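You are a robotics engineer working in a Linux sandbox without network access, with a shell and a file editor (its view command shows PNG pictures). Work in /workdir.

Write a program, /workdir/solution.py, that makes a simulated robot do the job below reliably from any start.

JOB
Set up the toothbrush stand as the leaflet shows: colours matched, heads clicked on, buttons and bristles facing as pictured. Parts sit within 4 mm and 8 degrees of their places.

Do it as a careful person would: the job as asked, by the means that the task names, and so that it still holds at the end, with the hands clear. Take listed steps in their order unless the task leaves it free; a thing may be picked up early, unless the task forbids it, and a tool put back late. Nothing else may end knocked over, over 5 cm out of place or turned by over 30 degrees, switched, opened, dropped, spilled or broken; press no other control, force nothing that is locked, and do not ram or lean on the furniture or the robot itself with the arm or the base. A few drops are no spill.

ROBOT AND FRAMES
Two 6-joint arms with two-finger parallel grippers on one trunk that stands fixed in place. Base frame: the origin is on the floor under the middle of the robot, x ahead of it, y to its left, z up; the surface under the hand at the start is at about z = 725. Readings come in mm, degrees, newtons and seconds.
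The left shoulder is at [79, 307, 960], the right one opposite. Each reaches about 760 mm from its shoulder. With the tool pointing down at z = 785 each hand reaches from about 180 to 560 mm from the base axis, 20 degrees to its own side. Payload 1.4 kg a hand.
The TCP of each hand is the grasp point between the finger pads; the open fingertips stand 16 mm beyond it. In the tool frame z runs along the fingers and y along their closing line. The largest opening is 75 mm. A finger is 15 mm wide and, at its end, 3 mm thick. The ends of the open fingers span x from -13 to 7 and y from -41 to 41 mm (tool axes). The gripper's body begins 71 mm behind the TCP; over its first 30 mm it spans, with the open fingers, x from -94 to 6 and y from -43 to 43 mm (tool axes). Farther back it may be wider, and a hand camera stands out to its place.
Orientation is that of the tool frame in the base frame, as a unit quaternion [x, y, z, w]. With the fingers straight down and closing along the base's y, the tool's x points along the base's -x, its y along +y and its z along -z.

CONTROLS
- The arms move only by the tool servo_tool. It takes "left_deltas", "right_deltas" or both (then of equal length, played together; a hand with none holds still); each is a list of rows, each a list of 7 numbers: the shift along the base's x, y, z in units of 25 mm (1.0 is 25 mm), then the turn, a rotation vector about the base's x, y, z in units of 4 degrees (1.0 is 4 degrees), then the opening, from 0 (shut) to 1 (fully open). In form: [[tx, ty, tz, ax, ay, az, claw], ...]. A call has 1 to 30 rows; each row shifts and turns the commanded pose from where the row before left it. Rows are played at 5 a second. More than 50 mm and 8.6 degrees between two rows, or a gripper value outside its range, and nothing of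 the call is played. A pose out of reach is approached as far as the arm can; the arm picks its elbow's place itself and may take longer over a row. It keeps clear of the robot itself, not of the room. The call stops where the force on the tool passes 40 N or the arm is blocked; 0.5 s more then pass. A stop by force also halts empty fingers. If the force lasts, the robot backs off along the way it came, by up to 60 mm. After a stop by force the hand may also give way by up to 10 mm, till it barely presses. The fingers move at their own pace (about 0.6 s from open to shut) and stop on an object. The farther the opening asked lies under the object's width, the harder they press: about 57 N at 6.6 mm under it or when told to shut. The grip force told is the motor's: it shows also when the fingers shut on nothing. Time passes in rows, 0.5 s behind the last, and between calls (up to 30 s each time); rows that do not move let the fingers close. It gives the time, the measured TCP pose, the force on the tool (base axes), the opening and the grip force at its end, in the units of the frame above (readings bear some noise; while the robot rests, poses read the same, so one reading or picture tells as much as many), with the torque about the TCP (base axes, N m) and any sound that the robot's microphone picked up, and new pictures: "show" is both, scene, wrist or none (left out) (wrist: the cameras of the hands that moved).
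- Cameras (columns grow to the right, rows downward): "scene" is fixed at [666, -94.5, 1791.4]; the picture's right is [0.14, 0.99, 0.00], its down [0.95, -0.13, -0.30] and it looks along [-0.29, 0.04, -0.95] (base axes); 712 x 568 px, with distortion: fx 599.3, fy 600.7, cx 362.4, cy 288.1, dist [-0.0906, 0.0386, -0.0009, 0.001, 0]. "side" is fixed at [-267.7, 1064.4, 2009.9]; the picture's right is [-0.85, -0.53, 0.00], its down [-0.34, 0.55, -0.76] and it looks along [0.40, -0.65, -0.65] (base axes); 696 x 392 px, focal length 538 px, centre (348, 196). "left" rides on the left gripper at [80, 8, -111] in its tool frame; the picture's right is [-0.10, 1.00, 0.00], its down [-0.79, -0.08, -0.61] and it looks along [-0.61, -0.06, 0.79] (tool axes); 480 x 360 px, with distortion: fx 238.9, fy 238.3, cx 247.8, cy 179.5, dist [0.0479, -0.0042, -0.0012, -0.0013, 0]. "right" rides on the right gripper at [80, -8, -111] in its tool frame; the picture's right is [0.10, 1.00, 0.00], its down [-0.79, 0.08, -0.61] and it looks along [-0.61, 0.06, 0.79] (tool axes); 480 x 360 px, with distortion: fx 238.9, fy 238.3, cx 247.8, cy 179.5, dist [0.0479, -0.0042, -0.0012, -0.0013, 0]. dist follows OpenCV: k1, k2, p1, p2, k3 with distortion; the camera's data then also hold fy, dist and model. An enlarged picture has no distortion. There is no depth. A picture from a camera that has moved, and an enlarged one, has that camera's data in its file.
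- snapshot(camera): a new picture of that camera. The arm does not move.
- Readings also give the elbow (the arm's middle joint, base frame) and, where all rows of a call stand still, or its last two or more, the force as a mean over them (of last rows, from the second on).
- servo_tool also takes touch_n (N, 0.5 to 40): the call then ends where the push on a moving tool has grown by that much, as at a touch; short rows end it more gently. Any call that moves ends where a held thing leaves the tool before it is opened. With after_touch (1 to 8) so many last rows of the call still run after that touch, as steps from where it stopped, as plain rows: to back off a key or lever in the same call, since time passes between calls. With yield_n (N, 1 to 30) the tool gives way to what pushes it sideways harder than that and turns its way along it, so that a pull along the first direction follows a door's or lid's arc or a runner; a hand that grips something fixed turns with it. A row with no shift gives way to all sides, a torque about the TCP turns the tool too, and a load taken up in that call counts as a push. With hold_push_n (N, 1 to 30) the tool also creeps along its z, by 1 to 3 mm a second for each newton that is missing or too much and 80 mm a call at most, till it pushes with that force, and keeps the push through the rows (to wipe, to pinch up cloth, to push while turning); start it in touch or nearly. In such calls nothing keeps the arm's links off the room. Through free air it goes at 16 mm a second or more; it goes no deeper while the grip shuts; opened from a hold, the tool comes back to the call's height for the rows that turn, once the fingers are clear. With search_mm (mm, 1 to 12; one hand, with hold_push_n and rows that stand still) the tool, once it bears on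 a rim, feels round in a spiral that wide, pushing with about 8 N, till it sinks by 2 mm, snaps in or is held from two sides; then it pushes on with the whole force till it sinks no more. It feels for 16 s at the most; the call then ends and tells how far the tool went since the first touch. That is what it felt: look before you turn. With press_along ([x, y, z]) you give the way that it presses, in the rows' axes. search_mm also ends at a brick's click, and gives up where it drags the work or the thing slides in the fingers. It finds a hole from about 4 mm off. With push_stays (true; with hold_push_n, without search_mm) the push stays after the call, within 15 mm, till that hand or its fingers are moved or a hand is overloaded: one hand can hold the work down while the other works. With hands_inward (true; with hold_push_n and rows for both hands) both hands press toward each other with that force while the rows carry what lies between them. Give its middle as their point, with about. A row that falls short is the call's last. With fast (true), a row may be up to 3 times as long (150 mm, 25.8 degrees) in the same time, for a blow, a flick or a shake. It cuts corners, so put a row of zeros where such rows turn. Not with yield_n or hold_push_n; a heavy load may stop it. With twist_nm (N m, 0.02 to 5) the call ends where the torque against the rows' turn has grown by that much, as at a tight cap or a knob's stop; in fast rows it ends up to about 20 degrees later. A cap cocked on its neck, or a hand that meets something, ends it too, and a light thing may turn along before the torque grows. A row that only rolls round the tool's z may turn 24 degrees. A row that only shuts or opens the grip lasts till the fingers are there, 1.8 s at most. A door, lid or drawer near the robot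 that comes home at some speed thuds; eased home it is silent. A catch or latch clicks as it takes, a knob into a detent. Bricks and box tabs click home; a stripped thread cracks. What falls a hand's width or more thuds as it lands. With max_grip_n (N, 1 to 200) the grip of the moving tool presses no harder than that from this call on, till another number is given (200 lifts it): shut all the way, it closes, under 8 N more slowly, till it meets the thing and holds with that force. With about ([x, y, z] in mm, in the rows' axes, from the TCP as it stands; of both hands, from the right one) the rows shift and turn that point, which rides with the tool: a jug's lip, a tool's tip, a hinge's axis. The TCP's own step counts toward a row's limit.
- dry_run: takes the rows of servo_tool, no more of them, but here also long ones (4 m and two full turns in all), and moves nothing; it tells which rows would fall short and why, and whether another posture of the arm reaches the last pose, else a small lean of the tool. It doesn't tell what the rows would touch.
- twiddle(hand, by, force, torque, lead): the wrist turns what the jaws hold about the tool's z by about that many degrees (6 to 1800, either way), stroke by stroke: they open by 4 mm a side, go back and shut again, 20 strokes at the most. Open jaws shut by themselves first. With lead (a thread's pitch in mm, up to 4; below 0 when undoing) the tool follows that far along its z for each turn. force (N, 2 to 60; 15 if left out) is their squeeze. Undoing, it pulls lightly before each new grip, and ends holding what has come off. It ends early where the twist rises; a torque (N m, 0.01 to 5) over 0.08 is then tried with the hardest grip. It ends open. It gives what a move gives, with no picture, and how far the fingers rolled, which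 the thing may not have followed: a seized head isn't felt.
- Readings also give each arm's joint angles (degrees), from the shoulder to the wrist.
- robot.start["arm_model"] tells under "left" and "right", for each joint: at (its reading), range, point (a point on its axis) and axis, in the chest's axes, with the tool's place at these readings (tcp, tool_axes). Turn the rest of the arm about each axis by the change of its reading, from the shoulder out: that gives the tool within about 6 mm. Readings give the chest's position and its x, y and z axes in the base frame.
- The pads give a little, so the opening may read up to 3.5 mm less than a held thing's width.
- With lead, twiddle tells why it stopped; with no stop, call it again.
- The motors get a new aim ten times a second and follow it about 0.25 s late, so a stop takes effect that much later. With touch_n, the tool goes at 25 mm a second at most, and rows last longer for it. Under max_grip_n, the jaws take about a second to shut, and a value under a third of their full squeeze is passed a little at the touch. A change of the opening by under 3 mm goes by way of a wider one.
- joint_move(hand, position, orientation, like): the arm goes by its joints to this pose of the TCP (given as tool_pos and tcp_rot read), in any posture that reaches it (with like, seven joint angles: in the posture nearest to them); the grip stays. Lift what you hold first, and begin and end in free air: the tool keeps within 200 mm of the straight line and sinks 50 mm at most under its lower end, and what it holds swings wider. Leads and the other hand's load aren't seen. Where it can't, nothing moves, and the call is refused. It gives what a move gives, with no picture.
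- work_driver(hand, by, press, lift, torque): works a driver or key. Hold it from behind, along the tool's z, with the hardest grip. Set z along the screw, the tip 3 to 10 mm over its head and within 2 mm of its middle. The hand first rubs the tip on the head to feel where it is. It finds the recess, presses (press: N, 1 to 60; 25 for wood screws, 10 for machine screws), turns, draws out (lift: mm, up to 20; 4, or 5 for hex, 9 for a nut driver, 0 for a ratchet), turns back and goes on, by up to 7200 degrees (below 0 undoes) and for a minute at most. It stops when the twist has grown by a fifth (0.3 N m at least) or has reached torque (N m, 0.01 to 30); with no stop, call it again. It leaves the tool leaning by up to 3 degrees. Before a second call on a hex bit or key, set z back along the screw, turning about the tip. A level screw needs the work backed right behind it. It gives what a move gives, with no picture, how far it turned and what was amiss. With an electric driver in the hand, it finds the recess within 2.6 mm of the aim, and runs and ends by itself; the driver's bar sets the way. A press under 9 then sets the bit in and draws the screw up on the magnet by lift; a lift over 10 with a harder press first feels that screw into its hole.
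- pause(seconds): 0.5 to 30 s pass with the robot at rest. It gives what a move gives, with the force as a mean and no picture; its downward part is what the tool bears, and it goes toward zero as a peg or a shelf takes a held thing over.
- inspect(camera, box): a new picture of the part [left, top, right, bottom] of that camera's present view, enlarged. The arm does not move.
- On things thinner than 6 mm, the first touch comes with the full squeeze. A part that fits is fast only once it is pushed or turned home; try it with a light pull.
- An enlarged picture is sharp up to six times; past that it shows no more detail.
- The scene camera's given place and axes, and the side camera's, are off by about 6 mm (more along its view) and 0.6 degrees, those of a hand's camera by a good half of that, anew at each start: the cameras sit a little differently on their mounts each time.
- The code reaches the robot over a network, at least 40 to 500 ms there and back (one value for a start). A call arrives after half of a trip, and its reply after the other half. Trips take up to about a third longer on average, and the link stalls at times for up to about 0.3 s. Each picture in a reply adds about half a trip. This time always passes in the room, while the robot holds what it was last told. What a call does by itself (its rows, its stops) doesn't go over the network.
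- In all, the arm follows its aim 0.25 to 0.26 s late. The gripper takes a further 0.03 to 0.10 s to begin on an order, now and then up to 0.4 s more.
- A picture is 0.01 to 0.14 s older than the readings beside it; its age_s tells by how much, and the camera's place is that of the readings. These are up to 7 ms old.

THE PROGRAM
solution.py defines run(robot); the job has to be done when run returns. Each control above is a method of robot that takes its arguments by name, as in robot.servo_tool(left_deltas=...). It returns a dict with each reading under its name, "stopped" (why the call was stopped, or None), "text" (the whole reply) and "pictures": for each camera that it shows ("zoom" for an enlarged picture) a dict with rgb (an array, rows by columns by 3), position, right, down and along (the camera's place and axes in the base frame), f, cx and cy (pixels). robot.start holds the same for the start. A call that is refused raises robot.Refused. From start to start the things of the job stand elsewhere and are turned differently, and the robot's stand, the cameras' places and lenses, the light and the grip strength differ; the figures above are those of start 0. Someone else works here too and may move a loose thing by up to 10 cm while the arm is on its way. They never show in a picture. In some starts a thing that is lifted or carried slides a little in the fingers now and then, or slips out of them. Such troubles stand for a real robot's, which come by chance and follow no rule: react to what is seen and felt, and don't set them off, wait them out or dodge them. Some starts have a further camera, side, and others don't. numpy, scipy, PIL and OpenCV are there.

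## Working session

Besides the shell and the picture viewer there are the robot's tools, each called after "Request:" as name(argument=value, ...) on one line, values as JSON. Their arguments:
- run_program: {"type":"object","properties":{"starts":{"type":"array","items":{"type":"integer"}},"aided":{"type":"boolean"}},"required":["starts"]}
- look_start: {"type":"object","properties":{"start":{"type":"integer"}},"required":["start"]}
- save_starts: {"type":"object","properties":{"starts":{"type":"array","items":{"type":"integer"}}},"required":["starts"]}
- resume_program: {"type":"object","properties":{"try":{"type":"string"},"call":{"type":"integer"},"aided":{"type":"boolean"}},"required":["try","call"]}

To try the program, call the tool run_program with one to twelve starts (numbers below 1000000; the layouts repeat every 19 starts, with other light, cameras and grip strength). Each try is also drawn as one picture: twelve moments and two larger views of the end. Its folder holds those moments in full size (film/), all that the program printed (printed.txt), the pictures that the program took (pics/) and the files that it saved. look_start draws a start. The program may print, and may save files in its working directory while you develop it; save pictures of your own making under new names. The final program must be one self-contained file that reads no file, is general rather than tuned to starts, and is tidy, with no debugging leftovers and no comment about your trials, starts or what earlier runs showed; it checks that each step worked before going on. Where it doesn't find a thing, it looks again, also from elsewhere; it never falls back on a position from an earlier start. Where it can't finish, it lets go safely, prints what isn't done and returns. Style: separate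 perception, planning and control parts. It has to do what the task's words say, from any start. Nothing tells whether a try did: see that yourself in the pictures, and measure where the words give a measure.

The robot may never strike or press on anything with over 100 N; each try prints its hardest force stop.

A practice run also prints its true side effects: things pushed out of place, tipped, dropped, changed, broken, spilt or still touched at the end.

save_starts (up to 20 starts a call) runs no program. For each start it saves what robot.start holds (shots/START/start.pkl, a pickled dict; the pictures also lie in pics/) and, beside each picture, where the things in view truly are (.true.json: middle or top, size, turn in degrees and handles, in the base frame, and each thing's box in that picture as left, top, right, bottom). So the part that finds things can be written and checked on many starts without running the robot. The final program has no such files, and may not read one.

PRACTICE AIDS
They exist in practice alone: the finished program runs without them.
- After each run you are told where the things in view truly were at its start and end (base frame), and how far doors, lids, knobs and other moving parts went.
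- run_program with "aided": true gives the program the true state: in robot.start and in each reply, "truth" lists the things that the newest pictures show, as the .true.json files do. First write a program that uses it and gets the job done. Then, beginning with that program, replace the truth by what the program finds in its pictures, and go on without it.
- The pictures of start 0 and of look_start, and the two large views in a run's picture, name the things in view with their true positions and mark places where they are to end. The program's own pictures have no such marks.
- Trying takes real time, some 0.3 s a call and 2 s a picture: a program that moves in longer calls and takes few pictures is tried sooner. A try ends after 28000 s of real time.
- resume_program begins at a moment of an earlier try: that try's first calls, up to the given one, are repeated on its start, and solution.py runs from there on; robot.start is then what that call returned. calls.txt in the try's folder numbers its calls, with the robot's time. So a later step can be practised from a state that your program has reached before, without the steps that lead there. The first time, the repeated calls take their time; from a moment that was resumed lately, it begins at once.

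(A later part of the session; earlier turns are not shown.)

```bash
cd /workdir; cat src/50_scene.py
```

```text
# =====================================================================
# Perception, part 3: the scene. Known things are followed from picture to
# picture; unknown and missing ones are searched for by their colour.
# =====================================================================

# For each kind of thing: its solids, the colour to search for, and the yaws that look different.
KINDS = {
    'stand': (stand_solids, 'slate', 360), 'rack': (rack_solids, 'sky', 180), 'holder': (holder_solids, 'white', 180),
    'beaker': (beaker_solids, 'yellow', 0), 'handle': (handle_solids, None, 0),
    'dispenser': (dispenser_solids, 'teal', 0), 'ring': (ring_solids, None, 0), 'head': (head_solids, None, 0),
    'leaflet': (leaflet_solids, None, 0),
}
FLOORS = {'stand': STAND_FLOOR, 'rack': RACK_FLOOR, 'holder': HOLDER_FLOOR}
FRONTS = {'handle': 'white', 'head': 'blue'}                # the colour of what marks the front
WHOLES = {'head': 'tufts', 'dispenser': 'tube'}             # the mixture of colours that the whole part shows
LYING = {'handle': 90, 'dispenser': 90, 'beaker': 93.2, 'ring': 90, 'head': 90.8}   # the lean of a fallen part
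PLAN_X, PLAN_Y = np.arange(100, 1000, 5.0), np.arange(-700, 700, 5.0)


class Thing(Node):
    def __init__(self, kind, label=None):
        solids, key, self.yaws = KINDS[kind]
        super().__init__(kind if label is None else f'{label} {kind}', np.eye(4),
                         solids=solids(label) if label in COLOURS else solids())
        self.kind, self.label = kind, label
        self.round, self.radius = kind in LYING and kind not in FRONTS, self.solids[0].points[:, 0].max()
        self.known, self.faced = False, kind not in FRONTS
        self.seen = self.missed = 0             # the last pictures that showed it, and that should have
        points = np.vstack([solid.points for solid in self.solids])
        self.box = np.array([points.min(0), points.max(0)])
        self.middle = np.array([0, 0, self.box[1, 2] / 2])
        self.patches = [solid for solid in self.solids if solid.colour == (key or label) and solid.traced]
        self.whole = [Solid(WHOLES[kind], np.vstack([solid.points for solid in self.solids[:3 if kind == 'head' else 4]]))
                      ] if kind in WHOLES else []

    @property
    def shape(self):
        """The solids to look for; the button or bristles are left out while the front is unknown."""
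        return self.solids if self.faced else self.solids[:-1]

    @property
    def lost(self):
        return not self.known or self.missed > self.seen

    @property
    def lying(self):
        return lean_of(self.pose) > 45

    def placed(self):
        pose = self.pose
        return [(solid, pose) for solid in self.shape]

    def level_doubt(self, pose, deviation):
        """A covariance in the thing's own axes at this pose, from deviations in base axes about its middle."""
        return carried(deviation, frame(pose[:3, :3].T, self.middle))

    def slack(self):
        """The covariance of how far it may have been nudged, or have slid in the fingers, unnoticed."""
        if isinstance(self.parent, Hand):
            return carried(np.array([3, 1, 4, 2 * DEG, 6 * DEG, 2 * DEG]), inverse(self.local)) \
                + np.diag(spread(0, 2, 0, 4) ** 2)
        if self.lying:
            return self.level_doubt(self.pose, spread(6, 4, 5, 6)) + np.diag(spread(0, 0, 0, 20) ** 2)
        return np.diag((spread(6, 0.3, 0.3, 4) if self.parent is None else spread(1, 2, 2, 8)) ** 2)

    def span(self, low=0.0, high=np.inf):
        """The corners of a box around the part of the thing between two heights."""
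        box = self.box.clip((-np.inf, -np.inf, low), (np.inf, np.inf, high))
        return apply(self.pose, np.array(list(itertools.product(*box.T))))


class Scene:
    def __init__(self, start):
        self.belief, self.hands, self.cameras, self.mounts = Belief(), {}, {}, {}
        for name in HANDS:
            self.hands[name] = self.belief.add(Hand(name, self._reading(start, name)), Hand.DEVIATION)
        for name, picture in start['pictures'].items():
            pose, hand = picture_pose(picture), self.hands.get(name)
            if hand:
                self.mounts[name] = pose = inverse(hand.reading) @ pose
            deviation = spread(2.2, 4.6, 0.3, 0.3) if hand else spread(5, 10, 0.6, 0.6)
            self.cameras[name] = self.belief.add(Node(name, pose, hand), deviation)
        labels = {'handle': COLOURS, 'ring': COLOURS, 'head': ('first', 'second', 'third')}
        things = [Thing(kind, label) for kind in KINDS for label in labels.get(kind, [None])]
        self.things = {thing.name: self.belief.add(thing, np.zeros(6)) for thing in things}
        self.lenses, self.samples = dict(start['pictures']), {name: [] for name in self.cameras}
        self.wood, self.count, self.edges = {}, 0, None
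        self.plan = np.zeros((3, len(PLAN_X), len(PLAN_Y)), np.float32)
        self.read(start)

    @staticmethod
    def _reading(reply, name):
        return frame(Rotation.from_quat(reply[f'{name}_tcp_rot']).as_matrix(), reply[f'{name}_tool_pos'])

    def read(self, reply):
        for name, hand in self.hands.items():
            if f'{name}_tool_pos' in reply:
                hand.take_reading(self._reading(reply, name), self.belief)
                hand.opening = reply[f'{name}_width']

    def known(self, *kinds):
        return [thing for thing in self.things.values() if thing.known and (not kinds or thing.kind in kinds)]

    def see(self, name, picture, enlarged=False, search=True):
        """Takes in one picture of the named camera."""
        hand = self.hands.get(name)
        if hand:
            hand.take_reading(picture_pose(picture) @ inverse(self.mounts[name]), self.belief)
        if not enlarged and len(self.samples[name]) < 5:
            self.samples[name].append(picture)
            self.wood[name] = wood_colour(self.samples[name])
        if self.wood.get(name) is None:
            return None
        self.count += 1
        view = View(picture, self.cameras[name], self.wood[name])
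        if hand and hand.held is None and not enlarged:
            self._see_fingers(view, hand)
        for thing in self._in_view(view):
            self._follow(view, thing)
        for thing in self.things.values():
            if search and thing.lost and thing.parent is None:
                self._search(view, thing)
            if not thing.faced and thing.seen == self.count:
                self._find_front(view, thing)
        if not enlarged and not self.things['leaflet'].known:
            self._map(view)
        return view

    def solids(self, *but):
        """The solids of the arms and the known things with their poses, but for those of the given nodes."""
        return [item for node in (*self.hands.values(), *self.known()) if node not in but for item in node.placed()]

    def clear_share(self, name, camera, points, placed):
        """The share of the points that the named camera would see from this pose, past the given solids."""
        back, lens = inverse(camera), self.lenses[name]
        seen = apply(back, points)
        pixels = (lens['cx'], lens['cy']) + lens['f'] * seen[:, :2] / seen[:, 2:].clip(1, None)
        inside = ((pixels > 20) & (pixels < np.array(lens['rgb'].shape[1::-1]) - 20)).all(1) & (seen[:, 2] > 20)
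        if not inside.any():
            return 0.0
        return np.mean(inside & (first_hits(unit(seen), [(solid, back @ pose) for solid, pose in placed])[0] > norm(seen)))

    # ----- following known things -----

    def _others(self, view, *but):
        back = inverse(view.camera.pose)
        return [(solid, back @ pose) for solid, pose in self.solids(*but)]

    def _in_view(self, view):
        """The known things in the picture, the clearest first."""
        back, weights = inverse(view.camera.pose), {}
        for thing in self.known():
            outline = Outline(view, thing.shape, back @ thing.pose, [])
            if len(outline):
                outline = Outline(view, thing.shape, back @ thing.pose, self._others(view, thing))
                weights[thing] = len(outline) * (0.3 if thing.kind in ('head', 'ring', 'holder') else 1)
        return sorted((thing for thing in weights if weights[thing]), key=weights.get, reverse=True)

    def _see_fingers(self, view, hand):
        pose, jacobian = self.belief.relative(hand, view.camera)
        doubt = self.belief.doubt(hand, view.camera)
        match = Match(view, hand.fingers(), pose, doubt + np.diag(spread(0.3, 0.3, 0.1, 0.1) ** 2), [])
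        if match.count > 20 and match.support > 0.7 and match.surprise < 25:
            self.belief.update(jacobian, *match.blurred(spread(0.4, 0.4, 0.5, 0.5)))

    def _follow(self, view, thing):
        """Matches a thing where it is expected and, if that fits badly, as if it or its base had been nudged."""
        self.belief.loosen(thing, thing.slack() / 3600)
        pose, jacobian = self.belief.relative(thing, view.camera)
        doubt, others = self.belief.doubt(thing, view.camera), self._others(view, thing)
        match = Match(view, thing.shape, pose, doubt, others)
        if match.count < 12:
            return
        nudges, root = [(thing, thing.slack())], thing.root
        if isinstance(root, Hand):
            nudges.append((thing, 9 * thing.slack()))
        elif root is not thing and root.seen < self.count:
            nudges.append((root, root.slack()))
        for node, slack in nudges:
            if match.support < 0.8 or match.surprise > 25:
                carry = adjoint(inverse(thing.pose) @ node.pose)
                wider = Match(view, thing.shape, pose, doubt + carry @ slack @ carry.T, others)
                better = wider.found.sum() > (0.9 if match.surprise > 25 else 1.25) * match.found.sum()
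                if better and wider.count >= 30 and wider.support > 0.78 and wider.surprise < 25:
                    self.belief.loosen(node, slack)
                    match = wider
                    break
        if match.surprise < 25 and match.support > (0.6 if match.certain else 0.75):
            self.belief.update(jacobian, *match.blurred(spread(0.15, 0.15, 0.08, self._yaw_blur(view, thing, match))))
            if match.count >= 20:
                thing.seen = self.count
        elif match.count >= 20 and match.filled < 0.3:
            thing.missed = self.count

    @staticmethod
    def _yaw_blur(view, thing, match):
        """Which way a button or bristles face shows well only where they are seen in full, from the front."""
        if thing.kind not in FRONTS:
            return 0.08
        pose, mark = inverse(view.camera.pose) @ thing.pose, thing.solids[-1]
        eye = unit(inverse(pose)[:3, 3] - mark.centre)
        pixels = view.project(apply(pose, mark.points))
        whole = (pixels > 5).all() and (pixels < view.size - 5).all()
        facing = eye[1] < -0.47 if thing.kind == 'handle' else eye[2] > 0.9 or (eye[1] < 0 and abs(eye[0]) < 0.35)
        shown = match.found[match.outline.owner == len(thing.solids) - 1].sum()
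        return 1.0 if whole and facing and shown >= (10 if thing.kind == 'handle' else 24) else 40.0

    def _find_front(self, view, thing):
        """Turns the thing so that its button or bristles lie where the picture shows them."""
        mark, yaws = thing.solids[-1], np.arange(0, 360, 5)
        poses = inverse(view.camera.pose) @ thing.pose @ turn('z', yaws)
        spots = apply(poses, np.array([[0, mark.points[:, 1].min() + 1, mark.centre[2]]]))[:, 0]
        rays, pixels = unit(spots), view.project(spots)
        size = view.focal * 10 / spots[:, 2] * (rays * poses[:, :3, 1]).sum(1)
        if thing.kind == 'head':
            size = np.where(size > -0.5 * size.max(), size.max(), 0)
        hidden = first_hits(rays, self._others(view, thing))[0] < norm(spots) - 3
        evidence = sample(view.share[FRONTS[thing.kind]], pixels) * ((size > 3) & view.contains(pixels) & ~hidden)
        if (evidence > 0.6).sum() >= 3:
            mean = np.sum(evidence ** 4 * np.exp(1j * yaws * DEG))
            if abs(mean) > (0.9 if thing.kind == 'handle' else 0.75) * np.sum(evidence ** 4):
                self.belief.hang(thing, thing.parent, turn('z', np.angle(mean) / DEG))
                self.belief.loosen(thing, spread(0, 0, 0, 10 if thing.kind == 'handle' else 20))
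                thing.faced = True

    # ----- searching -----

    def floor_at(self, point, thing):
        """The height of what a thing at this point stands on."""
        for plate_ in self.known(*FLOORS):
            local = apply(inverse(plate_.pose), np.array([point]))[0]
            if thing.kind not in FLOORS and (np.abs(local[:2]) < plate_.solids[0].points[:, :2].max(0)).all():
                return TABLE_Z + FLOORS[plate_.kind]
        return TABLE_Z

    def _guesses(self, view, thing, solid, attitudes, blob):
        """Poses, in one of the attitudes, in which this solid of the thing would cover the blob, with the overlap."""
        camera, area = view.camera.pose, cv2.contourArea(blob)
        moments = cv2.moments(blob)
        ray = camera[:3, :3] @ view.rays(np.array([moments['m10'], moments['m01']]) / moments['m00'])
        back, poses, overlaps = inverse(camera), [], []
        for attitude in attitudes if ray[2] < -0.1 else []:
            centre, floor = apply(attitude, solid.centre[None])[0], TABLE_Z
            for _ in range(2):
                point = camera[:3, 3] + ray * (floor + centre[2] - camera[2, 3]) / ray[2]
                floor = self.floor_at(point, thing)
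            poses.append(shift(*(point - centre)) @ attitude)
            polygon = view.silhouette(solid, back @ poses[-1])
            shared = 0 if polygon is None else cv2.intersectConvexConvex(polygon, blob)[0]
            overlaps.append(shared and shared / (cv2.contourArea(polygon) + area - shared))
            if not poses[1:] and (polygon is None or not 0.15 < area / cv2.contourArea(polygon) < 3):
                break
        peaks = ndimage.maximum_filter1d(overlaps or [0], 9, mode='wrap')
        return [(overlap, pose) for overlap, peak, pose in zip(overlaps, peaks, poses) if overlap == peak > 0.3]

    def _plausible(self, view, thing, pose):
        """Whether a thing can be there: on the table, and not inside another one."""
        if not (PLAN_X[0] < pose[0, 3] < PLAN_X[-1] and PLAN_Y[0] < pose[1, 3] < PLAN_Y[-1]):
            return False
        middle = apply(pose, thing.solids[0].centre[None])
        for other in self.known():
            local = apply(inverse(other.pose), middle)[0]
            if other is not thing and other.kind != 'holder' and not other.lost and any(
                    (solid.planes[:, :3] @ local + solid.planes[:, 3]).max() < 0 for solid in other.solids):
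                return False
        if thing.seen and self.edges is not None:
            return self.inland(middle[0]) > -10
        angles = np.linspace(0, 2 * np.pi, 16, endpoint=False)
        size = np.abs(thing.solids[0].points[:, :2]).max(0) + (30 if thing.kind == 'handle' else 10)
        around = np.c_[np.c_[np.cos(angles), np.sin(angles)] * size * 1.3, np.zeros(16)]
        pixels = view.project(apply(inverse(view.camera.pose) @ pose, around))
        return sample(view.share['wood'] + view.share['sky'], pixels).mean() > 0.3

    def _candidates(self, view, thing, others):
        """Likely poses, the best first. A part that was seen before may have fallen over since."""
        attitudes, patches = [turn('z', np.arange(0, max(thing.yaws, 1), 6))], thing.patches
        if thing.seen and thing.kind in LYING:
            attitudes.append(turn('z', np.arange(0, 360, 6)) @ shift(z=thing.radius) @ turn('x', LYING[thing.kind]))
            patches = patches + thing.whole
        guesses = []
        for patch in patches:
            like = ('dark', patch.colour, *MIXTURES.get(patch.colour, ())) if thing.seen else ()
            known = [(solid, pose) for solid, pose in others if solid.colour in like
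                     or (solid.colour == 'dark' and solid.radius < 75 and view.camera.parent)]
            for blob in view.blobs(patch.colour, cv2.dilate(view.mask(known), np.ones((7, 7), np.uint8))):
                guesses += [guess for each in attitudes for guess in self._guesses(view, thing, patch, each, blob)]
        return [pose for _, pose in sorted(guesses, key=lambda guess: -guess[0]) if self._plausible(view, thing, pose)]

    def _search(self, view, thing):
        others, back, best, score = self._others(view, thing), inverse(view.camera.pose), None, 0
        shape = thing.solids[:-1] if thing.kind in FRONTS else thing.solids
        for pose in self._candidates(view, thing, others)[:6 if thing.seen else 4]:
            doubt = thing.level_doubt(pose, spread(10, 2, 3, 8) if lean_of(pose) > 45 else
                                      spread(14, 3 if thing.kind == 'handle' else 0.2, 0.1, 6))
            carry = adjoint(inverse(back @ pose))
            match = Match(view, shape, back @ pose, carry @ self.belief.doubt(view.camera, None) @ carry.T + doubt, others)
            if match.count >= (14 if thing.kind == 'ring' else 50) and match.support > 0.78 and match.filled > 0.6:
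                if match.support * match.count ** 0.25 > score:
                    best, score = (pose, doubt, match), match.support * match.count ** 0.25
        if best:
            pose, doubt, match = best
            self.belief.reset(thing, None, pose, doubt)
            self.belief.update(self.belief.relative(thing, view.camera)[1], match.information, match.pull)
            thing.known, thing.seen, thing.faced = True, self.count, thing.kind not in FRONTS
            if thing.kind == 'rack':
                self._find_heads(view, thing)

    def _find_heads(self, view, rack):
        """Turns the rack so that its heads stand where the picture shows them."""
        heads = [thing for thing in self.things.values() if thing.kind == 'head']
        places = [shift(x, RACK_Y, RACK_FLOOR) for x in RACK_X]
        axis = np.vstack([apply(place, np.array([(0, 0, z) for z in range(25, 70, 5)])) for place in places])
        pixels = view.project(apply(inverse(view.camera.pose) @ rack.pose @ turn('z', [0, 180]), axis))
        shown = sample(view.share['bristle'], pixels).mean(1)
        if abs(shown[0] - shown[1]) < 0.25 and any(head.parent is rack or not head.seen for head in heads):
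            rack.known = False
            return
        self.belief.hang(rack, None, turn('z', 180 * shown.argmax()))
        for head, place in zip(heads, places):
            if not head.seen:
                self.belief.reset(head, rack, place, spread(0.4, 0.3, 0.6, 3))
                head.known, head.faced, head.seen = True, True, self.count

    def settle(self, thing):
        """Takes in that a thing stands upright on what lies under it."""
        pose = thing.pose
        upright = shift(*pose[:2, 3], self.floor_at(pose[:3, 3], thing)) @ turn('z', yaw_of(pose))
        self.belief.pin(thing, None, upright, spread(1e3, 0.2, 0.2, 1e3))

    # ----- the table and the leaflet -----

    def _map(self, view):
        """Adds the picture to a plan of the table's plane: how often seen, as wood and as white."""
        points = np.stack(np.broadcast_arrays(PLAN_X[:, None], PLAN_Y, TABLE_Z), -1)
        seen = apply(inverse(view.camera.pose), points)
        pixels = view.project(seen).clip(-1, 2000)
        hidden = cv2.dilate(view.mask(self._others(view)), np.ones((5, 5), np.uint8))
        doubt = self.belief.doubt(view.camera, None)
        blur = np.trace(doubt[:3, :3]) + np.trace(doubt[3:5, 3:5]) * (norm(seen) ** 2 / (view.camera.pose[2, 3] - TABLE_Z)) ** 2
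        weight = (seen[..., 2] > 50) * view.contains(pixels) * (sample(hidden, pixels) == 0) * 100 / (100 + blur)
        self.plan += weight * np.stack([np.ones_like(weight), *(sample(view.share[c], pixels) for c in ('wood', 'white'))])

    def find_table(self):
        """The table is the hull of the largest wooden patch."""
        wood = ndimage.binary_opening(self.plan[1] > 0.7 * (self.plan[0] + 0.05), iterations=3)
        patches, count = ndimage.label(wood)
        if count:
            i, j = np.nonzero(patches == 1 + np.bincount(patches[wood] - 1).argmax())
            self.edges = ConvexHull(np.c_[PLAN_X[i], PLAN_Y[j]]).equations

    def inland(self, points):
        """How far points lie inside the table's edges."""
        return -(points[..., :2] @ self.edges[:, :2].T + self.edges[:, 2]).max(-1)

    def find_leaflet(self):
        """The leaflet's lower edge has white behind it, and wood before it and at both ends."""
        wood, white = self.plan[1:] / (self.plan[0] + 0.05)
        grid = np.stack(np.broadcast_arrays(np.arange(-55, 56)[:, None] * 5.0, np.arange(-55, 56) * 5.0, 0.0), -1)
        best = 0
        for yaw in range(0, 360, 3):
            x, y = np.moveaxis(apply(turn('z', -yaw), grid)[..., :2], -1, 0)
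            behind, before = (np.abs(x) < 205) & (0 < y) & (y < 50), (np.abs(x) < 205) & (-30 < y) & (y < 0)
            ends = (np.abs(np.abs(x) - 230) < 15) & (-10 < y) & (y < 25)
            score = sum(cv2.filter2D(image, -1, (part / part.sum()).astype(np.float32), borderType=cv2.BORDER_CONSTANT)
                        for image, part in ((white - wood, behind), (wood - white, before), (wood - white, ends)))
            if score.max() > best:
                best, (i, j) = score.max(), np.unravel_index(score.argmax(), score.shape)
                pose = shift(PLAN_X[i], PLAN_Y[j], TABLE_Z) @ turn('z', yaw)
        if best > 1.4:
            self.belief.reset(self.things['leaflet'], None, pose, np.zeros(6))
            self.things['leaflet'].known = True
        return best
```

```bash
cd /workdir; cat src/60_reach.py src/62_transfer.py
```

```text
# =====================================================================
# Planning, part 1: clearances, grasps and ways through the air.
# =====================================================================

FAR = 25.0                                  # clearances are not told apart beyond this
ROOM = 18.0                                 # with less clearance the hand only moves straight and slowly
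STRAIGHT_ELBOW = np.arctan2(FOREARM[1], FOREARM[0]) / DEG - 90
HEADINGS, TILTS = np.arange(0, 360, 10), np.arange(-90, 91, 10)
BACK_OFF = 45.0
LEVERS = np.array([9, 8, 6, 4, 3, 2])        # about how many mm the hand moves for a degree of each joint
OPEN, SHUT = 75.0, 0.0
# For each kind: width, opening for the approach, place of the axis along the pads, heights of the fingertips.
GRIPS = {'handle': (27, 41, 0, (54, 72, 92)), 'dispenser': (28, 42, 0, (44, 62, 82)),
         'beaker': (50, 66, 0, (32, 46, 58)), 'head': (13.6, 28, 11, (7.5,)), 'ring': (18, 32, 15, (1.8,)),
         'stand': (37.4, 52, 10, (STAND_FLOOR + 5, STAND_FLOOR + 11))}


def distances(points, solid, poses):
    """For each pose of a solid, its distance from the nearest of the points."""
    result, reach = np.full(len(poses), FAR), solid.radius + FAR
    if len(poses):
        centres = apply(poses, solid.centre[None])[:, 0]
        points = points[((points > centres.min(0) - reach) & (points < centres.max(0) + reach)).all(1)]
        for first in range(0, len(poses), 400):
            rows, columns = np.nonzero(cdist(centres[first:first + 400], points) < reach)
            rows += first
            local = np.einsum('ni,nij->nj', points[columns] - poses[rows, :3, 3], poses[rows, :3, :3])
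            np.minimum.at(result, rows, (local @ solid.bounds[:, :3].T + solid.bounds[:, 3]).max(1))
    return result


def cloud_of(placed):
    return np.vstack([np.zeros((0, 3))] + [apply(pose, solid.cloud) for solid, pose in placed])


def clearance(points, placed, floor=TABLE_Z):
    """How far solids at stacks of poses stay from the points and the floor. Fingertips may come 3 mm closer."""
    return np.min([np.minimum(distances(points, solid, poses), apply(poses, solid.points)[..., 2].min(1) - floor)
                   + 3 * (solid.colour == 'dark' and solid.traced) for solid, poses in placed], axis=0)


def strain(joints):
    """Cost of a posture: it grows toward the joints' ends and the straight elbow, and is inf too near them."""
    low = np.maximum(JOINT_LOW, np.where(np.arange(6) == 2, STRAIGHT_ELBOW + 8, -180))
    room = np.minimum(joints - low, JOINT_HIGH - joints).min(-1)
    cost = np.square(np.maximum(1 - room / 20, 0)) + np.square(joints[..., 4:] / (90, 150)).sum(-1)
    return np.where(room > 3, cost, np.inf)


def crowding(gaps):
    return np.where(gaps > 4, 2 * np.square(np.maximum(1 - gaps / 16, 0)), np.inf)


@functools.cache
def grasps(kind):
    """Tool poses in a thing's frame, by heading, tilt and height, with the thing's axis between the pads."""
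    _, _, along, heights = GRIPS[kind]
    across = (1 + 3.6 * np.clip(TILTS / 25, -1, 1)) * along / 15
    poses = turn('y', 180 - TILTS) @ shift(-across, 0, -along)
    tip = FINGER_SOLIDS[1][0].points
    lowest = apply(poses, tip[tip[:, 2] > 14])[..., 2].min(1)
    return turn('z', HEADINGS)[:, None, None] @ shift(z=np.array(heights) - lowest[:, None]) @ poses[:, None]


def retreats(tools, rise=None):
    """The poses along which the open hand comes and goes; with rise, also those of the lift."""
    poses = [tools @ shift(z=-back) for back in (0, BACK_OFF / 2, BACK_OFF)]
    return poses + ([] if rise is None else [shift(z=rise) @ tools])


def hand_gaps(points, tools, opening):
    """How far the open hand stays from the points while it comes and goes."""
    return np.min([clearance(points, [(solid, poses) for solid in hand_solids('left')[:3]]
                             + placed_fingers(poses, opening), -np.inf) for poses in retreats(tools)], axis=0)


@functools.cache
def grasp_costs(kind, faced=True):
    """Cost of each grasp by itself: the hand must clear the thing, and the fingers its button or bristles."""
    (width, opening, *_), tools = GRIPS[kind], grasps(kind)
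    solids = Thing(kind, COLOURS[0] if kind in ('handle', 'ring') else None).solids
    body = solids[:-1] if kind in ('handle', 'head') else solids
    gaps = hand_gaps(cloud_of([(solid, np.eye(4)) for solid in body]), tools[0].reshape(-1, 4, 4), opening + 2)
    costs = np.where(gaps > 3, 0, np.inf).reshape(tools.shape[1:3]) + np.zeros(tools.shape[:3])
    if kind in ('handle', 'head'):
        least = {'handle': 0.5, 'head': -2.6}[kind]
        gaps = np.min([distances(solids[-1].cloud, *item) for item in
                       placed_fingers(tools.reshape(-1, 4, 4), width - 2)], axis=0).reshape(costs.shape)
        gaps = gaps if faced else gaps.min(0)
        costs += np.where(gaps > least, 0.3 * np.maximum(1 - (gaps - least) / 3, 0), np.inf)
    weight = 1.0 if kind in ('head', 'ring') else 0.5
    return costs + weight * np.minimum(np.square((TILTS - 18) / 28), 4)[:, None]


def lying_grasps(thing):
    """Tool poses in a fallen part's frame, by tilt and height, that close level and keep the fingertips off what
    it lies on; with their costs."""
    down = thing.pose[:3, :3].T @ -UP
    down, headings = unit(down * (1, 1, 0)), np.arctan2(down[1], down[0]) / DEG + np.where(TILTS < 0, 180, 0)
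    tools = turn('z', headings)[:, None] @ grasps(thing.kind)[0]
    excess = (apply(tools, FINGER_SOLIDS[1][0].points) @ down).max(-1) - (thing.radius - 1.8)
    costs = grasp_costs(thing.kind, thing.faced)[np.round(headings / 10).astype(int) % len(HEADINGS), np.arange(len(TILTS))]
    return frame(position=-excess.clip(0, None)[..., None] * down) @ tools, costs + np.where(excess < 4, 0, np.inf)


def reach_costs(hand, tools, rise):
    """What it takes to reach grasps at these tool poses, to come and go and to lift, if nothing is in the way."""
    return np.maximum(*(strain(hand.joints_for(poses)) for poses in (tools, shift(z=rise) @ tools)))


class Space:
    """The room in which one arm moves: the things and the other arm, but for the given ones."""

    def __init__(self, scene, name, *but):
        self.hand = scene.hands[name]
        self.points = cloud_of([item for node in (*scene.known(), scene.hands[OTHER[name]])
                                if not any(node.rides_on(left_out) for left_out in (self.hand, *but))
                                for item in node.placed()] + [(BEAM, np.eye(4))])

    def gaps(self, joints, opening, load=None):
        placed = self.hand.placed(joints, opening)
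        tools = placed[len(ARM_SOLIDS)][1]
        carried = [(solid, tools @ load.local) for solid in load.solids] if load else []
        return clearance(self.points, placed + carried)

    def costs(self, tools, opening, rise, costs):
        """Adds to the costs of grasps at these tool poses what it takes to reach them, come, go and lift."""
        costs, shape = np.array(costs, float).ravel(), np.shape(costs)
        joints = [self.hand.joints_for(poses) for poses in retreats(tools.reshape(-1, 4, 4), rise)]
        costs += np.max([strain(each) for each in joints], axis=0)
        gaps = np.full(len(costs), FAR)
        for each in joints:
            alive = np.isfinite(costs) & (gaps > 4)
            if alive.any():
                gaps[alive] = np.minimum(gaps[alive], self.gaps(each[alive], opening))
        return (costs + crowding(gaps)).reshape(shape)

    def _steps(self, corners):
        """Joint angles along straight lines between corners, close enough together to be checked."""
        pieces = [corners[:1]]
        for a, b in zip(corners, corners[1:]):
            count = int(np.abs(b - a) @ LEVERS / 14) + 1
            pieces.append(np.linspace(a, b, count + 1)[1:])
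        return np.vstack(pieces)

    def _routes(self, ends):
        """Routes between two postures by corners above and behind them, the shortest first."""
        random, rises, corners = np.random.default_rng(0), np.array([25, 50, 80, 120, 170, 230]), []
        for joints, tool in zip(ends, self.hand.frames_at(ends)[-1]):
            inward = unit((ARM_BASE[self.hand.name] - tool[:3, 3]) * (1, 1, 0))
            poses = np.vstack([frame(position=rises[:, None] * (UP + pull * inward)) @ tool for pull in (0, 0.7)]
                              + [tool @ shift(z=-rises[:4])])
            every = np.vstack([self.hand.joints_for(poses), joints + rises[1:, None] * (0, -0.12, 0, 0.04, 0, 0)])
            corners.append(np.vstack([joints, every[np.isfinite(strain(every))]]))
        routes = [np.array([ends[0], a, b, ends[1]]) for a in corners[0] for b in corners[1]]
        for _ in range(300):
            a, b = (each[random.integers(len(each))] for each in corners)
            middle = (a + b) / 2 + random.normal((0, -12, 0, 0, 0, 0), (12, 15, 15, 20, 15, 15))
            if np.isfinite(strain(middle)):
                routes.append(np.array([ends[0], a, middle, b, ends[1]]))
        return sorted(routes, key=lambda route: norm(np.diff(route, axis=0) * LEVERS).sum() + 60 * len(route))

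    def _lead(self, joints, opening):
        """Short steps from a posture straight out to where there is room, coming no nearer to anything."""
        tool, leads = self.hand.frames_at(joints)[-1], []
        for direction in (-tool[:3, 2], unit(UP - tool[:3, 2]), UP):
            steps = self.hand.joints_for(moved(tool, np.arange(8, 121, 8)[:, None] * direction))
            steps = np.vstack([joints, steps[np.minimum.accumulate(np.isfinite(strain(steps)))]])
            gaps = self.gaps(steps, opening, self.hand.held)
            clear = (np.minimum.accumulate(gaps) > gaps[0] - 1.5) & (gaps > ROOM)
            leads += [steps[:clear.argmax() + 1]] if clear.any() else []
        return min(leads, key=len, default=joints[None])

    def _crossing(self, ends, opening):
        """Steps between two postures that keep a margin, except where these do not; longer ones where there is room."""
        places, least = self.hand.frames_at(ends)[-1][:, :3, 3], self.gaps(ends, opening, self.hand.held)
        routes = self._routes(ends)
        for margin, slope, tries in ((FAR - 1, 0.25, 120), (12, 0.15, len(routes))):
            for route in routes[:tries]:
                steps = self._steps(route)
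                apart = cdist(self.hand.frames_at(steps)[-1][:, :3, 3], places)
                need = np.minimum(margin, (least - np.clip(least / 5, 1, 3) + slope * apart).min(1))
                if len(steps) > 8 and (self.gaps(steps[2::6], opening, self.hand.held) < need[2::6]).any():
                    continue
                gaps = self.gaps(steps, opening, self.hand.held)
                if (gaps >= need).all():
                    roomy = (ndimage.minimum_filter1d(gaps, 7) > FAR - 1) & (apart[:, 1] > 0)
                    return steps[~roomy | (np.arange(len(steps)) % 3 == 0)]
        return None

    def way(self, goal, opening):
        """Joint angles, a row apart, along a short and clear way to the goal."""
        start = self.hand.joints
        direct = np.linspace(start, goal, int(np.abs(goal - start) @ LEVERS / 10) + 2)
        if len(direct) < 10 and (gaps := self.gaps(direct, opening, self.hand.held)).min() > gaps[[0, -1]].min() - 0.5:
            return direct
        out, back = self._lead(start, opening), self._lead(goal, opening)[::-1]
        crossing = self._crossing(np.array([out[-1], back[0]]), opening)
        return None if crossing is None else np.vstack([out[1:], crossing, back[1:]])


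def viewpoint(scene, name, points, shown, ranges, wish):
    """Cost and joint angles for a hand's camera to see points on the shown things, from a distance within the ranges.
    wish gives the cost of each direction from the points to the camera."""
    hand, mount, random = scene.hands[name], scene.cameras[name].local, np.random.default_rng(scene.count)
    azimuth, slope, distance = random.uniform((-180, 12, ranges[0]), (180, 90, ranges[1]), (6000, 3)).T
    sight = tool_pose((0, 0, 0), azimuth, 90 - slope)[:, :3, 2]
    tools = tool_pose((0, 0, 0), azimuth + random.normal(0, 18, 6000), 90 - slope - 38 + random.normal(0, 14, 6000))
    tools[:, :3, 3] = points.mean(0) - distance[:, None] * sight - tools[:, :3, :3] @ mount[:3, 3]
    joints = hand.joints_for(tools)
    costs = strain(joints) + wish(-sight) + distance / 300 + np.nan_to_num(norm((joints - hand.joints) * LEVERS)) / 1500
    order, best = np.argsort(costs)[:min(500, np.isfinite(costs).sum())], (np.inf, None)
    if not len(order):
        return best
    placed = scene.solids(hand, *shown)
    for index in order[Space(scene, name).gaps(joints[order], OPEN) > FAR - 1][:60]:
        if costs[index] < best[0]:
            share = scene.clear_share(name, tools[index] @ mount, points, placed + hand.placed(joints[index], OPEN)[2:])
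            if share > 0.25:
                best = min(best, (costs[index] + 4 * (1 - share), joints[index]), key=lambda option: option[0])
    return best


# =====================================================================
# Planning, part 2: which hand takes a part how, and where it sets it down.
# =====================================================================

RELAY = 3.0                                 # the cost of setting a part down on the way and taking it anew
TWIST = 2.0                                 # the cost of gripping it anew in its seat to turn it
LIFT = 26.0                                 # frees a part from its cup or peg
PULL = 70.0                                 # how far a ring beyond the hands' grasp is drawn in


class Place:
    """Where a thing is set down: a pose in a base's frame (None: the room), entered from depth above it."""

    def __init__(self, base, local, depth=0.0):
        self.base, self.local, self.depth = base, local, depth

    @property
    def pose(self):
        """On a handle, the front lies midway between the handle's and the stand's."""
        if self.base is None:
            return self.local
        off = yaw_of(self.base.local) if self.base.kind == 'handle' and self.base.parent else 0
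        return self.base.pose @ turn('z', -off / 2) @ self.local

    def turned(self, yaw):
        return Place(self.base, self.local @ turn('z', yaw), self.depth)


def leaflet_steps(things):
    """The leaflet's steps in their order, each as the seats of its parts."""
    def socket(colour):
        return Place(things['stand'], shift(SOCKET_X[colour], 0, STAND_FLOOR), SOCKET_TOP - STAND_FLOOR)

    def neck(colour, z):
        return Place(things[f'{colour} handle'], shift(z=z), HANDLE_TOP - z)

    heads = [thing for thing in things.values() if thing.kind == 'head']
    return [{things[f'{colour} handle']: socket(colour) for colour in COLOURS},
            {things[f'{colour} ring']: neck(colour, SHOULDER_Z) for colour in COLOURS},
            {head: neck(colour, NECK_Z) for head, colour in zip(heads, COLOURS)},
            {things['dispenser']: socket('white')},
            {things['beaker']: Place(things['stand'], shift(PEG_X, 0, STAND_FLOOR), PEG_TOP - STAND_FLOOR)}]


def turned_costs(costs):
    """From the costs of grasps on a thing, those on the same thing turned by each of the headings."""
    return np.stack([np.roll(costs, -step, 0) for step in range(len(HEADINGS))])


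def cheapest(options):
    return min(options, key=lambda option: option[0])


class Transfer:
    """The ways to bring a part to its seat: at once, or by a free spot on the table. With no seat the part is
    only put aside, away from the points that are to be kept clear."""

    def __init__(self, scene, thing, seat, keep_clear=np.zeros((0, 3))):
        self.scene, self.thing, self.seat, self.keep_clear = scene, thing, seat, keep_clear
        self.spaces = {name: Space(scene, name, thing, scene.hands[OTHER[name]]) for name in HANDS}
        self.grasps, self.own = grasps(thing.kind), grasp_costs(thing.kind, thing.faced)
        riders = [(solid, inverse(thing.pose) @ pose) for rider in scene.known()
                  if rider.parent is thing for solid, pose in rider.placed()]
        if riders:
            gaps = hand_gaps(cloud_of(riders), self.grasps.reshape(-1, 4, 4), GRIPS[thing.kind][1])
            self.own = self.own + crowding(gaps).reshape(self.own.shape)

    def _costs(self, name, place, tools, own=0.0, checked=True):
        """Costs of tool poses in the part's frame while it is at a place."""
        space, tools, rise = self.spaces[name], place.pose @ tools, max(place.depth + 8, LIFT)
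        if not checked:
            return own + reach_costs(space.hand, tools, rise)
        return space.costs(tools, GRIPS[self.thing.kind][1], rise, own + np.zeros(tools.shape[:-2]))

    def _seat_costs(self):
        if self.seat is None:
            return dict.fromkeys(HANDS, self.own)
        costs = {name: self._costs(name, self.seat, self.grasps, self.own) for name in HANDS}
        return {name: each.min(0) + np.zeros(each.shape) if self.thing.round else each for name, each in costs.items()}

    def _onward(self, spot, checked):
        """By the yaw at which the part stands on a spot: the cost of bringing it to its seat from there."""
        usable = np.where(np.isfinite(self.own).any(0), 0, np.inf)
        there = {name: self._costs(name, spot, self.grasps, usable, checked) for name in HANDS}
        direct = np.min([(turned_costs(there[name]) + self._seat_costs[name]).min((1, 2, 3)) for name in HANDS], 0)
        again = np.min([(turned_costs(there[name]) + self.own).min((1, 2, 3)) for name in HANDS], 0)
        return np.minimum(direct, again + 2 * RELAY + min(costs.min() for costs in self._seat_costs.values()))

    def _spots(self, radius):
        """Points on the table with room around them, each with the cost of its narrowness."""
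        points = np.array([(x, y, TABLE_Z) for x in range(240, 640, 45) for y in range(-450, 451, 45)])
        taken = np.vstack([self.spaces['left'].points, self.keep_clear])
        room = np.minimum(KDTree(taken[:, :2]).query(points[:, :2])[0], self.scene.inland(points))
        return [(point, np.square(max(1 - gap / 90, 0))) for point, gap in zip(points, room - radius) if gap > 30]

    def _best(self, tools, sources):
        """Cost, hand, grasp and place, from the costs of taking the part by tool poses turned through the headings."""
        def choice(place, onward, extra, checked=True):
            options = []
            for name, source in sources.items():
                usable = np.where(np.isfinite(source).any(0), 0, np.inf)
                total = turned_costs(self._costs(name, place, tools, usable, checked)) + source
                total += onward[:, None, None, None] + extra
                step, *index = np.unravel_index(total.argmin(), total.shape)
                options.append((total.min(), name, tools[tuple(index)], place.turned(HEADINGS[step])))
            return cheapest(options)

        best = (np.inf, None, None, None)
        if self.seat is not None:
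            right = (HEADINGS == 0) | self.thing.round | (not self.thing.faced)
            best = choice(self.seat, np.where(right, 0, TWIST + np.abs(wrap(HEADINGS)) / 90), 0)
        relay = RELAY * (1 if self.thing.round or self.seat is None else 2)
        if best[0] > relay + min(source.min() for source in sources.values()) + 0.6:
            spots = [(Place(None, shift(*point)), relay + narrow) for point, narrow in self._spots(self.thing.radius)]
            spots = [(choice(spot, self._onward(spot, False), extra, False)[0], spot, extra) for spot, extra in spots]
            for hope, spot, extra in sorted(spots, key=lambda item: item[0])[:12]:
                if hope < best[0] - 0.3:
                    best = cheapest([best, choice(spot, self._onward(spot, True), extra)])
        return best

    def sources(self):
        here = Place(None, self.thing.pose)
        return {name: self._costs(name, here, self.grasps, self.own) for name in HANDS}

    def taking(self):
        """For a part at rest: cost, hand, and the tool's pose in the part's frame."""
        if not self.thing.lying:
            return self._best(self.grasps, self.sources())[:3]
        (tools, own), first = lying_grasps(self.thing), np.where(HEADINGS == 0, 0, np.inf)[:, None, None]
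        sources = {name: self._costs(name, Place(None, self.thing.pose), tools, own) for name in HANDS}
        best = self._best(turn('z', HEADINGS)[:, None, None] @ tools, {name: first + sources[name] for name in HANDS})
        return cheapest([best[:3]] + [(costs.min() + 6 * RELAY, name, tools.reshape(-1, 4, 4)[costs.argmin()])
                                      for name, costs in sources.items()])

    def setting(self):
        """For a part in the hand: cost and place."""
        tools = turn('z', HEADINGS)[:, None, None] @ inverse(self.thing.local)
        cost, _, _, place = self._best(tools, {self.thing.parent.name: np.where(HEADINGS == 0, 0, np.inf)[:, None, None]})
        return cost, place

    def laying(self):
        """For a fallen part in the hand: cost and place to lay it with its top toward the robot, for a better grasp."""
        thing, name = self.thing, self.thing.parent.name
        level = turn('z', np.arctan2(thing.pose[1, 2], thing.pose[0, 2]) / DEG + 90) @ turn('x', LYING[thing.kind])
        lying = turn('z', -yaw_of(level)) @ unturned(level, thing.pose) @ shift(*-thing.middle)
        options = [(np.inf, None)]
        for point, narrow in self._spots(thing.middle[2]):
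            poses = shift(*point + thing.radius * UP) @ turn('z', HEADINGS) @ lying
            outward = poses[:, :3, 2] @ unit((point - ARM_BASE[name]) * (1, 1, 0))
            costs = self.spaces[name].costs(poses @ inverse(thing.local), GRIPS[thing.kind][1], LIFT,
                                            3 * outward + narrow + norm(point - (400, 0, TABLE_Z)) / 200)
            options.append((costs.min(), Place(None, poses[costs.argmin()])))
        return cheapest(options)

    def twisting(self):
        """For a part in its seat: cost, hand and grasp to turn it toward its front, and how far that goes."""
        wanted, options = yaw_of(inverse(self.thing.pose) @ self.seat.pose), []
        usable = np.where(np.isfinite(self.own).any(0), 0, np.inf)
        for name in HANDS:
            worst = there = self._costs(name, Place(None, self.thing.pose), self.grasps, usable)
            for step in range(1, int(abs(wanted) / 10) + 2):
                worst = np.maximum(worst, np.roll(there, -step if wanted > 0 else step, 0))
                angle = np.clip(wanted, -10 * step, 10 * step)
                total = worst + self.own + (TWIST + abs(wanted - angle) / 30 if angle != wanted else 0)
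                options.append((total.min(), name, self.grasps.reshape(-1, 4, 4)[total.argmin()], angle))
        return cheapest(options)

    def drawing(self):
        """For a ring too far away to be gripped: cost, hand, the pose in which the shut fingertips rest in its
        hole, and the way to draw it."""
        options, top = [], self.thing.pose[:3, 3] + 7 * UP
        for name, space in self.spaces.items():
            inward = unit((ARM_BASE[name] - top) * (1, 1, 0))
            heading, tilt, roll = np.reshape(np.meshgrid((-15, 0, 15), range(20, 70, 4), (-90, 0, 90)), (3, -1))
            tools = tool_pose(top, heading + np.arctan2(-inward[1], -inward[0]) / DEG, tilt) @ turn('z', roll)
            tools = tools @ shift(-1, 0, -14)
            costs = np.max([space.costs(moved(tools, part * PULL * inward), SHUT, LIFT, tilt / 30) for part in (0, 0.5, 1)], 0)
            options.append((costs.min(), name, tools[costs.argmin()], PULL * inward))
        return cheapest(options)
```

```bash
cd /workdir; cat src/64_stand.py src/70_driver.py
```

```text
# =====================================================================
# Planning, part 3: where the stand should be for the hands to reach its
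# seats, and how it is slid there. Table poses are (x, y, yaw).
# =====================================================================

DRAG, HOPELESS = 4.0, 25.0                  # the costs of one slide, and of a part that can't be fitted
STAND_RIM = np.array([(x, y, 0) for x in np.linspace(-152.5, 152.5, 21) for y in np.linspace(-40, 40, 7)
                      if abs(x) > 152 or abs(y) > 39])


def on_table(places):
    return shift(places[..., 0], places[..., 1], TABLE_Z) @ turn('z', places[..., 2])


def table_pose(pose):
    return np.r_[pose[:2, 3], yaw_of(pose)]


def sweep(a, b, count):
    """Poses from table pose a to b, turning the shorter way."""
    change = b - a
    change[..., 2] = wrap(change[..., 2])
    return on_table(a + np.linspace(0, 1, count)[:, None] * change[..., None, :])


def job_costs(scene, seats, open_parts, poses):
    """For each pose of the stand, about what it costs to fit the open parts."""
    stand, total = scene.things['stand'], np.zeros(len(poses))
    fitted = {stand: np.eye(4)}
    few = np.s_[1::2, np.isin(TILTS, (0, 20, 30, 40, 50, 60))]
    for thing, seat in seats.items():
        local = fitted[seat.base] @ seat.local
        if thing in open_parts and thing.known:
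            transfer = Transfer(scene, thing, seat)
            tools, own = (local @ transfer.grasps[few]).reshape(-1, 4, 4), transfer.own[few].ravel()
            around = cloud_of([(solid, pose) for each, pose in fitted.items() for solid in each.solids])
            own = own + crowding(hand_gaps(around, tools, GRIPS[thing.kind][1]))
            alive, sources, options = np.isfinite(own), transfer.sources(), []
            easiest = min(HOPELESS / 2, *(costs.min() for costs in sources.values()))
            for name, source in sources.items():
                source = (source.min(0) + np.zeros(source.shape) if thing.round else source)[few].ravel()[alive]
                lifted = shift(z=seat.depth + 8) @ poses[:, None] @ tools[alive]
                target = own[alive] + strain(scene.hands[name].joints_for(lifted))
                options.append((target + np.minimum(source, easiest + RELAY + 0.6)).min(1, initial=HOPELESS))
            total += np.min(options, axis=0)
        fitted[thing] = local
    return total


class Slides:
    """A roadmap of stand poses, joined by straight slides over the table."""

    def __init__(self, scene, seats, open_parts):
        self.scene, self.stand = scene, scene.things['stand']
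        others = [thing for thing in scene.known() if not thing.rides_on(self.stand)]
        self.loose = [thing for thing in others if thing.kind in GRIPS and thing.parent is None
                      and thing.kind != 'handle']
        grid = np.stack(np.meshgrid(PLAN_X, PLAN_Y, indexing='ij'), -1)
        self.maps = []
        for group in [[thing for thing in others if thing not in self.loose]] + [[thing] for thing in self.loose]:
            points = cloud_of([item for thing in group for item in thing.placed()])
            self.maps.append(KDTree(points[:, :2]).query(grid, distance_upper_bound=60)[0].clip(0, 60))
        self.maps[0] = np.minimum(self.maps[0], scene.inland(grid))
        self.maps = np.stack(self.maps, -1).astype(np.float32)

        here, random = table_pose(self.stand.pose), np.random.default_rng(0)
        places = np.vstack([random.normal(here, (70, 70, 35), (1500, 3)),
                            random.uniform((260, -250, -180), (620, 250, 180), (3000, 3))])
        places = places[self._room(on_table(places))[:, 0] > 18]
        self.places = np.vstack([here, random.permutation(places)[:300]])
        self.jobs = job_costs(scene, seats, open_parts, on_table(self.places))
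        self.jobs += 2 * np.square(np.maximum(1 - self._room(on_table(self.places))[:, 0] / 45, 0))

    def _room(self, poses):
        """How far the stand at these poses is from the fixed things and from each loose part."""
        cells = ((apply(poses, STAND_RIM)[..., :2] - (PLAN_X[0], PLAN_Y[0])) / 5).round().astype(int)
        cells = cells.clip(0, np.array(self.maps.shape[:2]) - 1)
        return self.maps[cells[..., 0], cells[..., 1]].min(-2)

    def _blocked(self, start, goals):
        """For slides from one place to others: whether the fixed things, and each loose part, are in the way."""
        room = self._room(sweep(self.places[start], self.places[goals], 21))
        return room.min(-2) < np.minimum(room[..., 0, :] - 2, 15).clip(1, None)

    def grasp(self, start, goal, *gone):
        """Cost, hand and the tool's pose in the stand's frame for one slide; the given parts will be gone."""
        poses = sweep(self.places[start], self.places[goal], 9)
        sockets = np.array([x for colour, x in SOCKET_X.items()])
        tools = (shift(sockets)[:, None, None, None] @ grasps('stand')[:, (TILTS >= 0) & (TILTS <= 60)]).reshape(-1, 4, 4)
        own = np.square(tools[:, 0, 3] / 150) + 0.5 * np.square((np.arccos(-tools[:, 2, 2]) / DEG - 15) / 28)
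        own += 0.3 * crowding(hand_gaps(cloud_of([
            (solid, inverse(self.stand.pose) @ pose) for thing in self.scene.known() if thing.rides_on(self.stand)
            for solid, pose in thing.placed()]), tools, GRIPS['stand'][1]))
        options = []
        for name, hand in self.scene.hands.items():
            space = Space(self.scene, name, self.stand, self.scene.hands[OTHER[name]], *gone)
            joints = hand.joints_for(poses[:, None] @ tools)
            costs = own + strain(joints).max(0) + np.where(np.abs(np.diff(joints, axis=0)).max((0, 2)) < 60, 0, np.inf)
            costs[np.argsort(costs)[60:]] = np.inf
            for pose in poses[::2]:
                costs = np.maximum(costs, space.costs(pose @ tools, GRIPS['stand'][1], LIFT, np.where(
                    np.isfinite(costs), own, np.inf)))
            options.append((costs.min(), name, tools[costs.argmin()]))
        return cheapest(options)

    def best(self):
        """The slides worth making, each as its start, its goal and the parts that must be put aside first."""
        every = np.arange(len(self.places))
        if self.jobs[0] < self.jobs.min() + DRAG:
            return []
        blocked = np.ones((len(every), len(every), self.maps.shape[-1]), bool)
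        blocked[0] = self._blocked(0, every)
        goals = np.argsort(self.jobs)[:40]
        for start in every[1:]:
            blocked[start, goals] = self._blocked(start, goals)
        change = self.places[:, None] - self.places
        edges = DRAG + norm(change[..., :2]) / 500 + np.square(wrap(change[..., 2]) / 120)
        edges = np.where(blocked[..., 0], np.inf, edges + RELAY * blocked[..., 1:].sum(-1))
        checked = set()
        for _ in range(40):
            costs, before = dijkstra(np.where(np.isfinite(edges), edges, 0), indices=0, return_predecessors=True)
            path = [int((costs + self.jobs).argmin())]
            while path[0]:
                path.insert(0, int(before[path[0]]))
            slides = [(a, b, [thing for thing, hit in zip(self.loose, blocked[a, b, 1:]) if hit])
                      for a, b in zip(path, path[1:])]
            fresh = [slide for slide in slides if slide[:2] not in checked]
            if not fresh:
                return slides
            for a, b, gone in fresh:
                checked.add((a, b))
                edges[a, b] += max(self.grasp(a, b, *gone)[0] - 1.5, 0)
        return slides

    def swept(self, slides):
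        return np.vstack([apply(sweep(self.places[a], self.places[b], 21), STAND_RIM).reshape(-1, 3)
                          for a, b, _ in slides])


# =====================================================================
# Control, part 1: the driver turns postures and true tool poses into rows,
# and hands every reply to the scene.
# =====================================================================

STIFFNESS = np.array([80, 80, 80, 10, 10, 10]) * 1000.0     # of the joints, N mm per radian
FRICTION = np.array([0.06, 0.33, 0.14, 0.14, 0.1, 0.1])     # degrees by which each joint trails its aim


class Trouble(Exception):
    """A step did not go as planned."""


class Driver:
    def __init__(self, robot, scene):
        self.robot, self.scene, self.reply, self.heard = robot, scene, robot.start, ''
        self.aim = {name: hand.reading for name, hand in scene.hands.items()}
        self.goal = {name: hand.joints for name, hand in scene.hands.items()}
        self.claw = {name: hand.opening for name, hand in scene.hands.items()}
        self.heading = {name: np.zeros(6) for name in HANDS}        # which way each joint last went
        self.sag = {name: np.zeros((2, 3)) for name in HANDS}       # shift and turn that the aim must be ahead

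    def _command(self, name, joints, force):
        """The aim that brings the motors to these angles and pushes with a force (N, base axes) at the TCP."""
        self.heading[name] = (self.heading[name] + (joints - self.goal[name]) / 0.15).clip(-1, 1)
        self.goal[name] = joints
        torques = arm_jacobian(name, joints)[:3].T @ (arm_frames(name, joints)[-1][:3, :3].T @ force)
        ahead = self.heading[name] * FRICTION + torques / STIFFNESS / DEG
        return moved(arm_frames(name, joints + ahead)[-1], *self.sag[name])

    def _rows(self, name, postures, pace, force):
        rows, claw = [], float(np.clip(self.claw[name] / OPEN, 0, 1))
        for joints in postures:
            aim = self._command(name, joints, force)
            offset, rotation = gap_between(self.aim[name], aim)
            count = int(max(norm(offset) / pace, norm(rotation) / np.clip(pace / 4, 2, 8)) + 0.999) or 1
            rows += [[*map(float, offset / count / 25), *map(float, rotation / count / 4), claw]] * count
            self.aim[name] = aim
        return rows + [[0.0] * 6 + [claw]]

    def play(self, paths, pace=45.0, force=np.zeros(3), free=True, **options):
        """Takes one hand or both through postures, at most pace mm a row. In free air the sag is learnt."""
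        rows = {name: self._rows(name, postures, pace, force) for name, postures in paths.items()}
        length, short = max(map(len, rows.values())), False
        rows = {name: part + part[-1:] * (length - len(part)) for name, part in rows.items()}
        for first in range(0, length, 30):
            self.reply = self.robot.servo_tool(
                **{f'{name}_deltas': part[first:first + 30] for name, part in rows.items()}, **options)
            self.scene.read(self.reply)
            self.heard += ' '.join(line for line in self.reply['text'].split('\n') if 'heard' in line)
            if self.reply['stopped'] or 'measured one' in self.reply['text'] or 'out of reach' in self.reply['text']:
                short = True
                break
        for name in paths:
            hand = self.scene.hands[name]
            if short:
                self.aim[name], self.goal[name] = hand.reading, hand.joints
            elif free:
                miss = np.array(gap_between(hand.reading, arm_frames(name, self.goal[name])[-1]))
                self.sag[name] = (self.sag[name] + miss * (0.9 if norm(miss[0]) > 3 else 0.55)).clip(-20, 20)
        if self.reply['stopped'] or (short and first + 30 < length):
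            raise Trouble(self.reply['stopped'] or 'the arm fell short of its way')

    def move(self, name, poses, pace, **options):
        """Takes the tool through true poses."""
        postures = self.scene.hands[name].joints_for(np.array(poses))
        if np.isnan(postures).any():
            raise Trouble(f'a pose is out of the {name} arm\'s reach')
        self.play({name: postures}, pace, **options)

    def grip(self, name, opening):
        self.claw[name] = opening
        self.play({name: []}, free=False)
        return self.scene.hands[name].opening

    def look(self, camera):
        self.scene.see(camera, self.robot.snapshot(camera=camera)['pictures'][camera])

    def look_closely(self, camera, points, search=False):
        """An enlarged picture of these points, if the camera has them in view."""
        lens = self.scene.lenses[camera]
        seen = apply(inverse(self.scene.cameras[camera].pose), points)
        if seen[:, 2].min() < 20:
            return
        size = np.array(lens['rgb'].shape[1::-1])
        pixels = ((lens['cx'], lens['cy']) + lens['f'] * seen[:, :2] / seen[:, 2:]).clip(0, size)
        if np.ptp(pixels, axis=0).min() < 2:
            return
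        half = size * np.clip((np.ptp(pixels, axis=0) / size).max() / 2 + 0.03, 1 / 12, 0.4)
        middle = ((pixels.min(0) + pixels.max(0)) / 2).clip(half, size - half)
        reply = self.robot.inspect(camera=camera, box=[int(v) for v in (*(middle - half), *(middle + half))])
        self.scene.see(camera, reply['pictures']['zoom'], enlarged=True, search=search)
```

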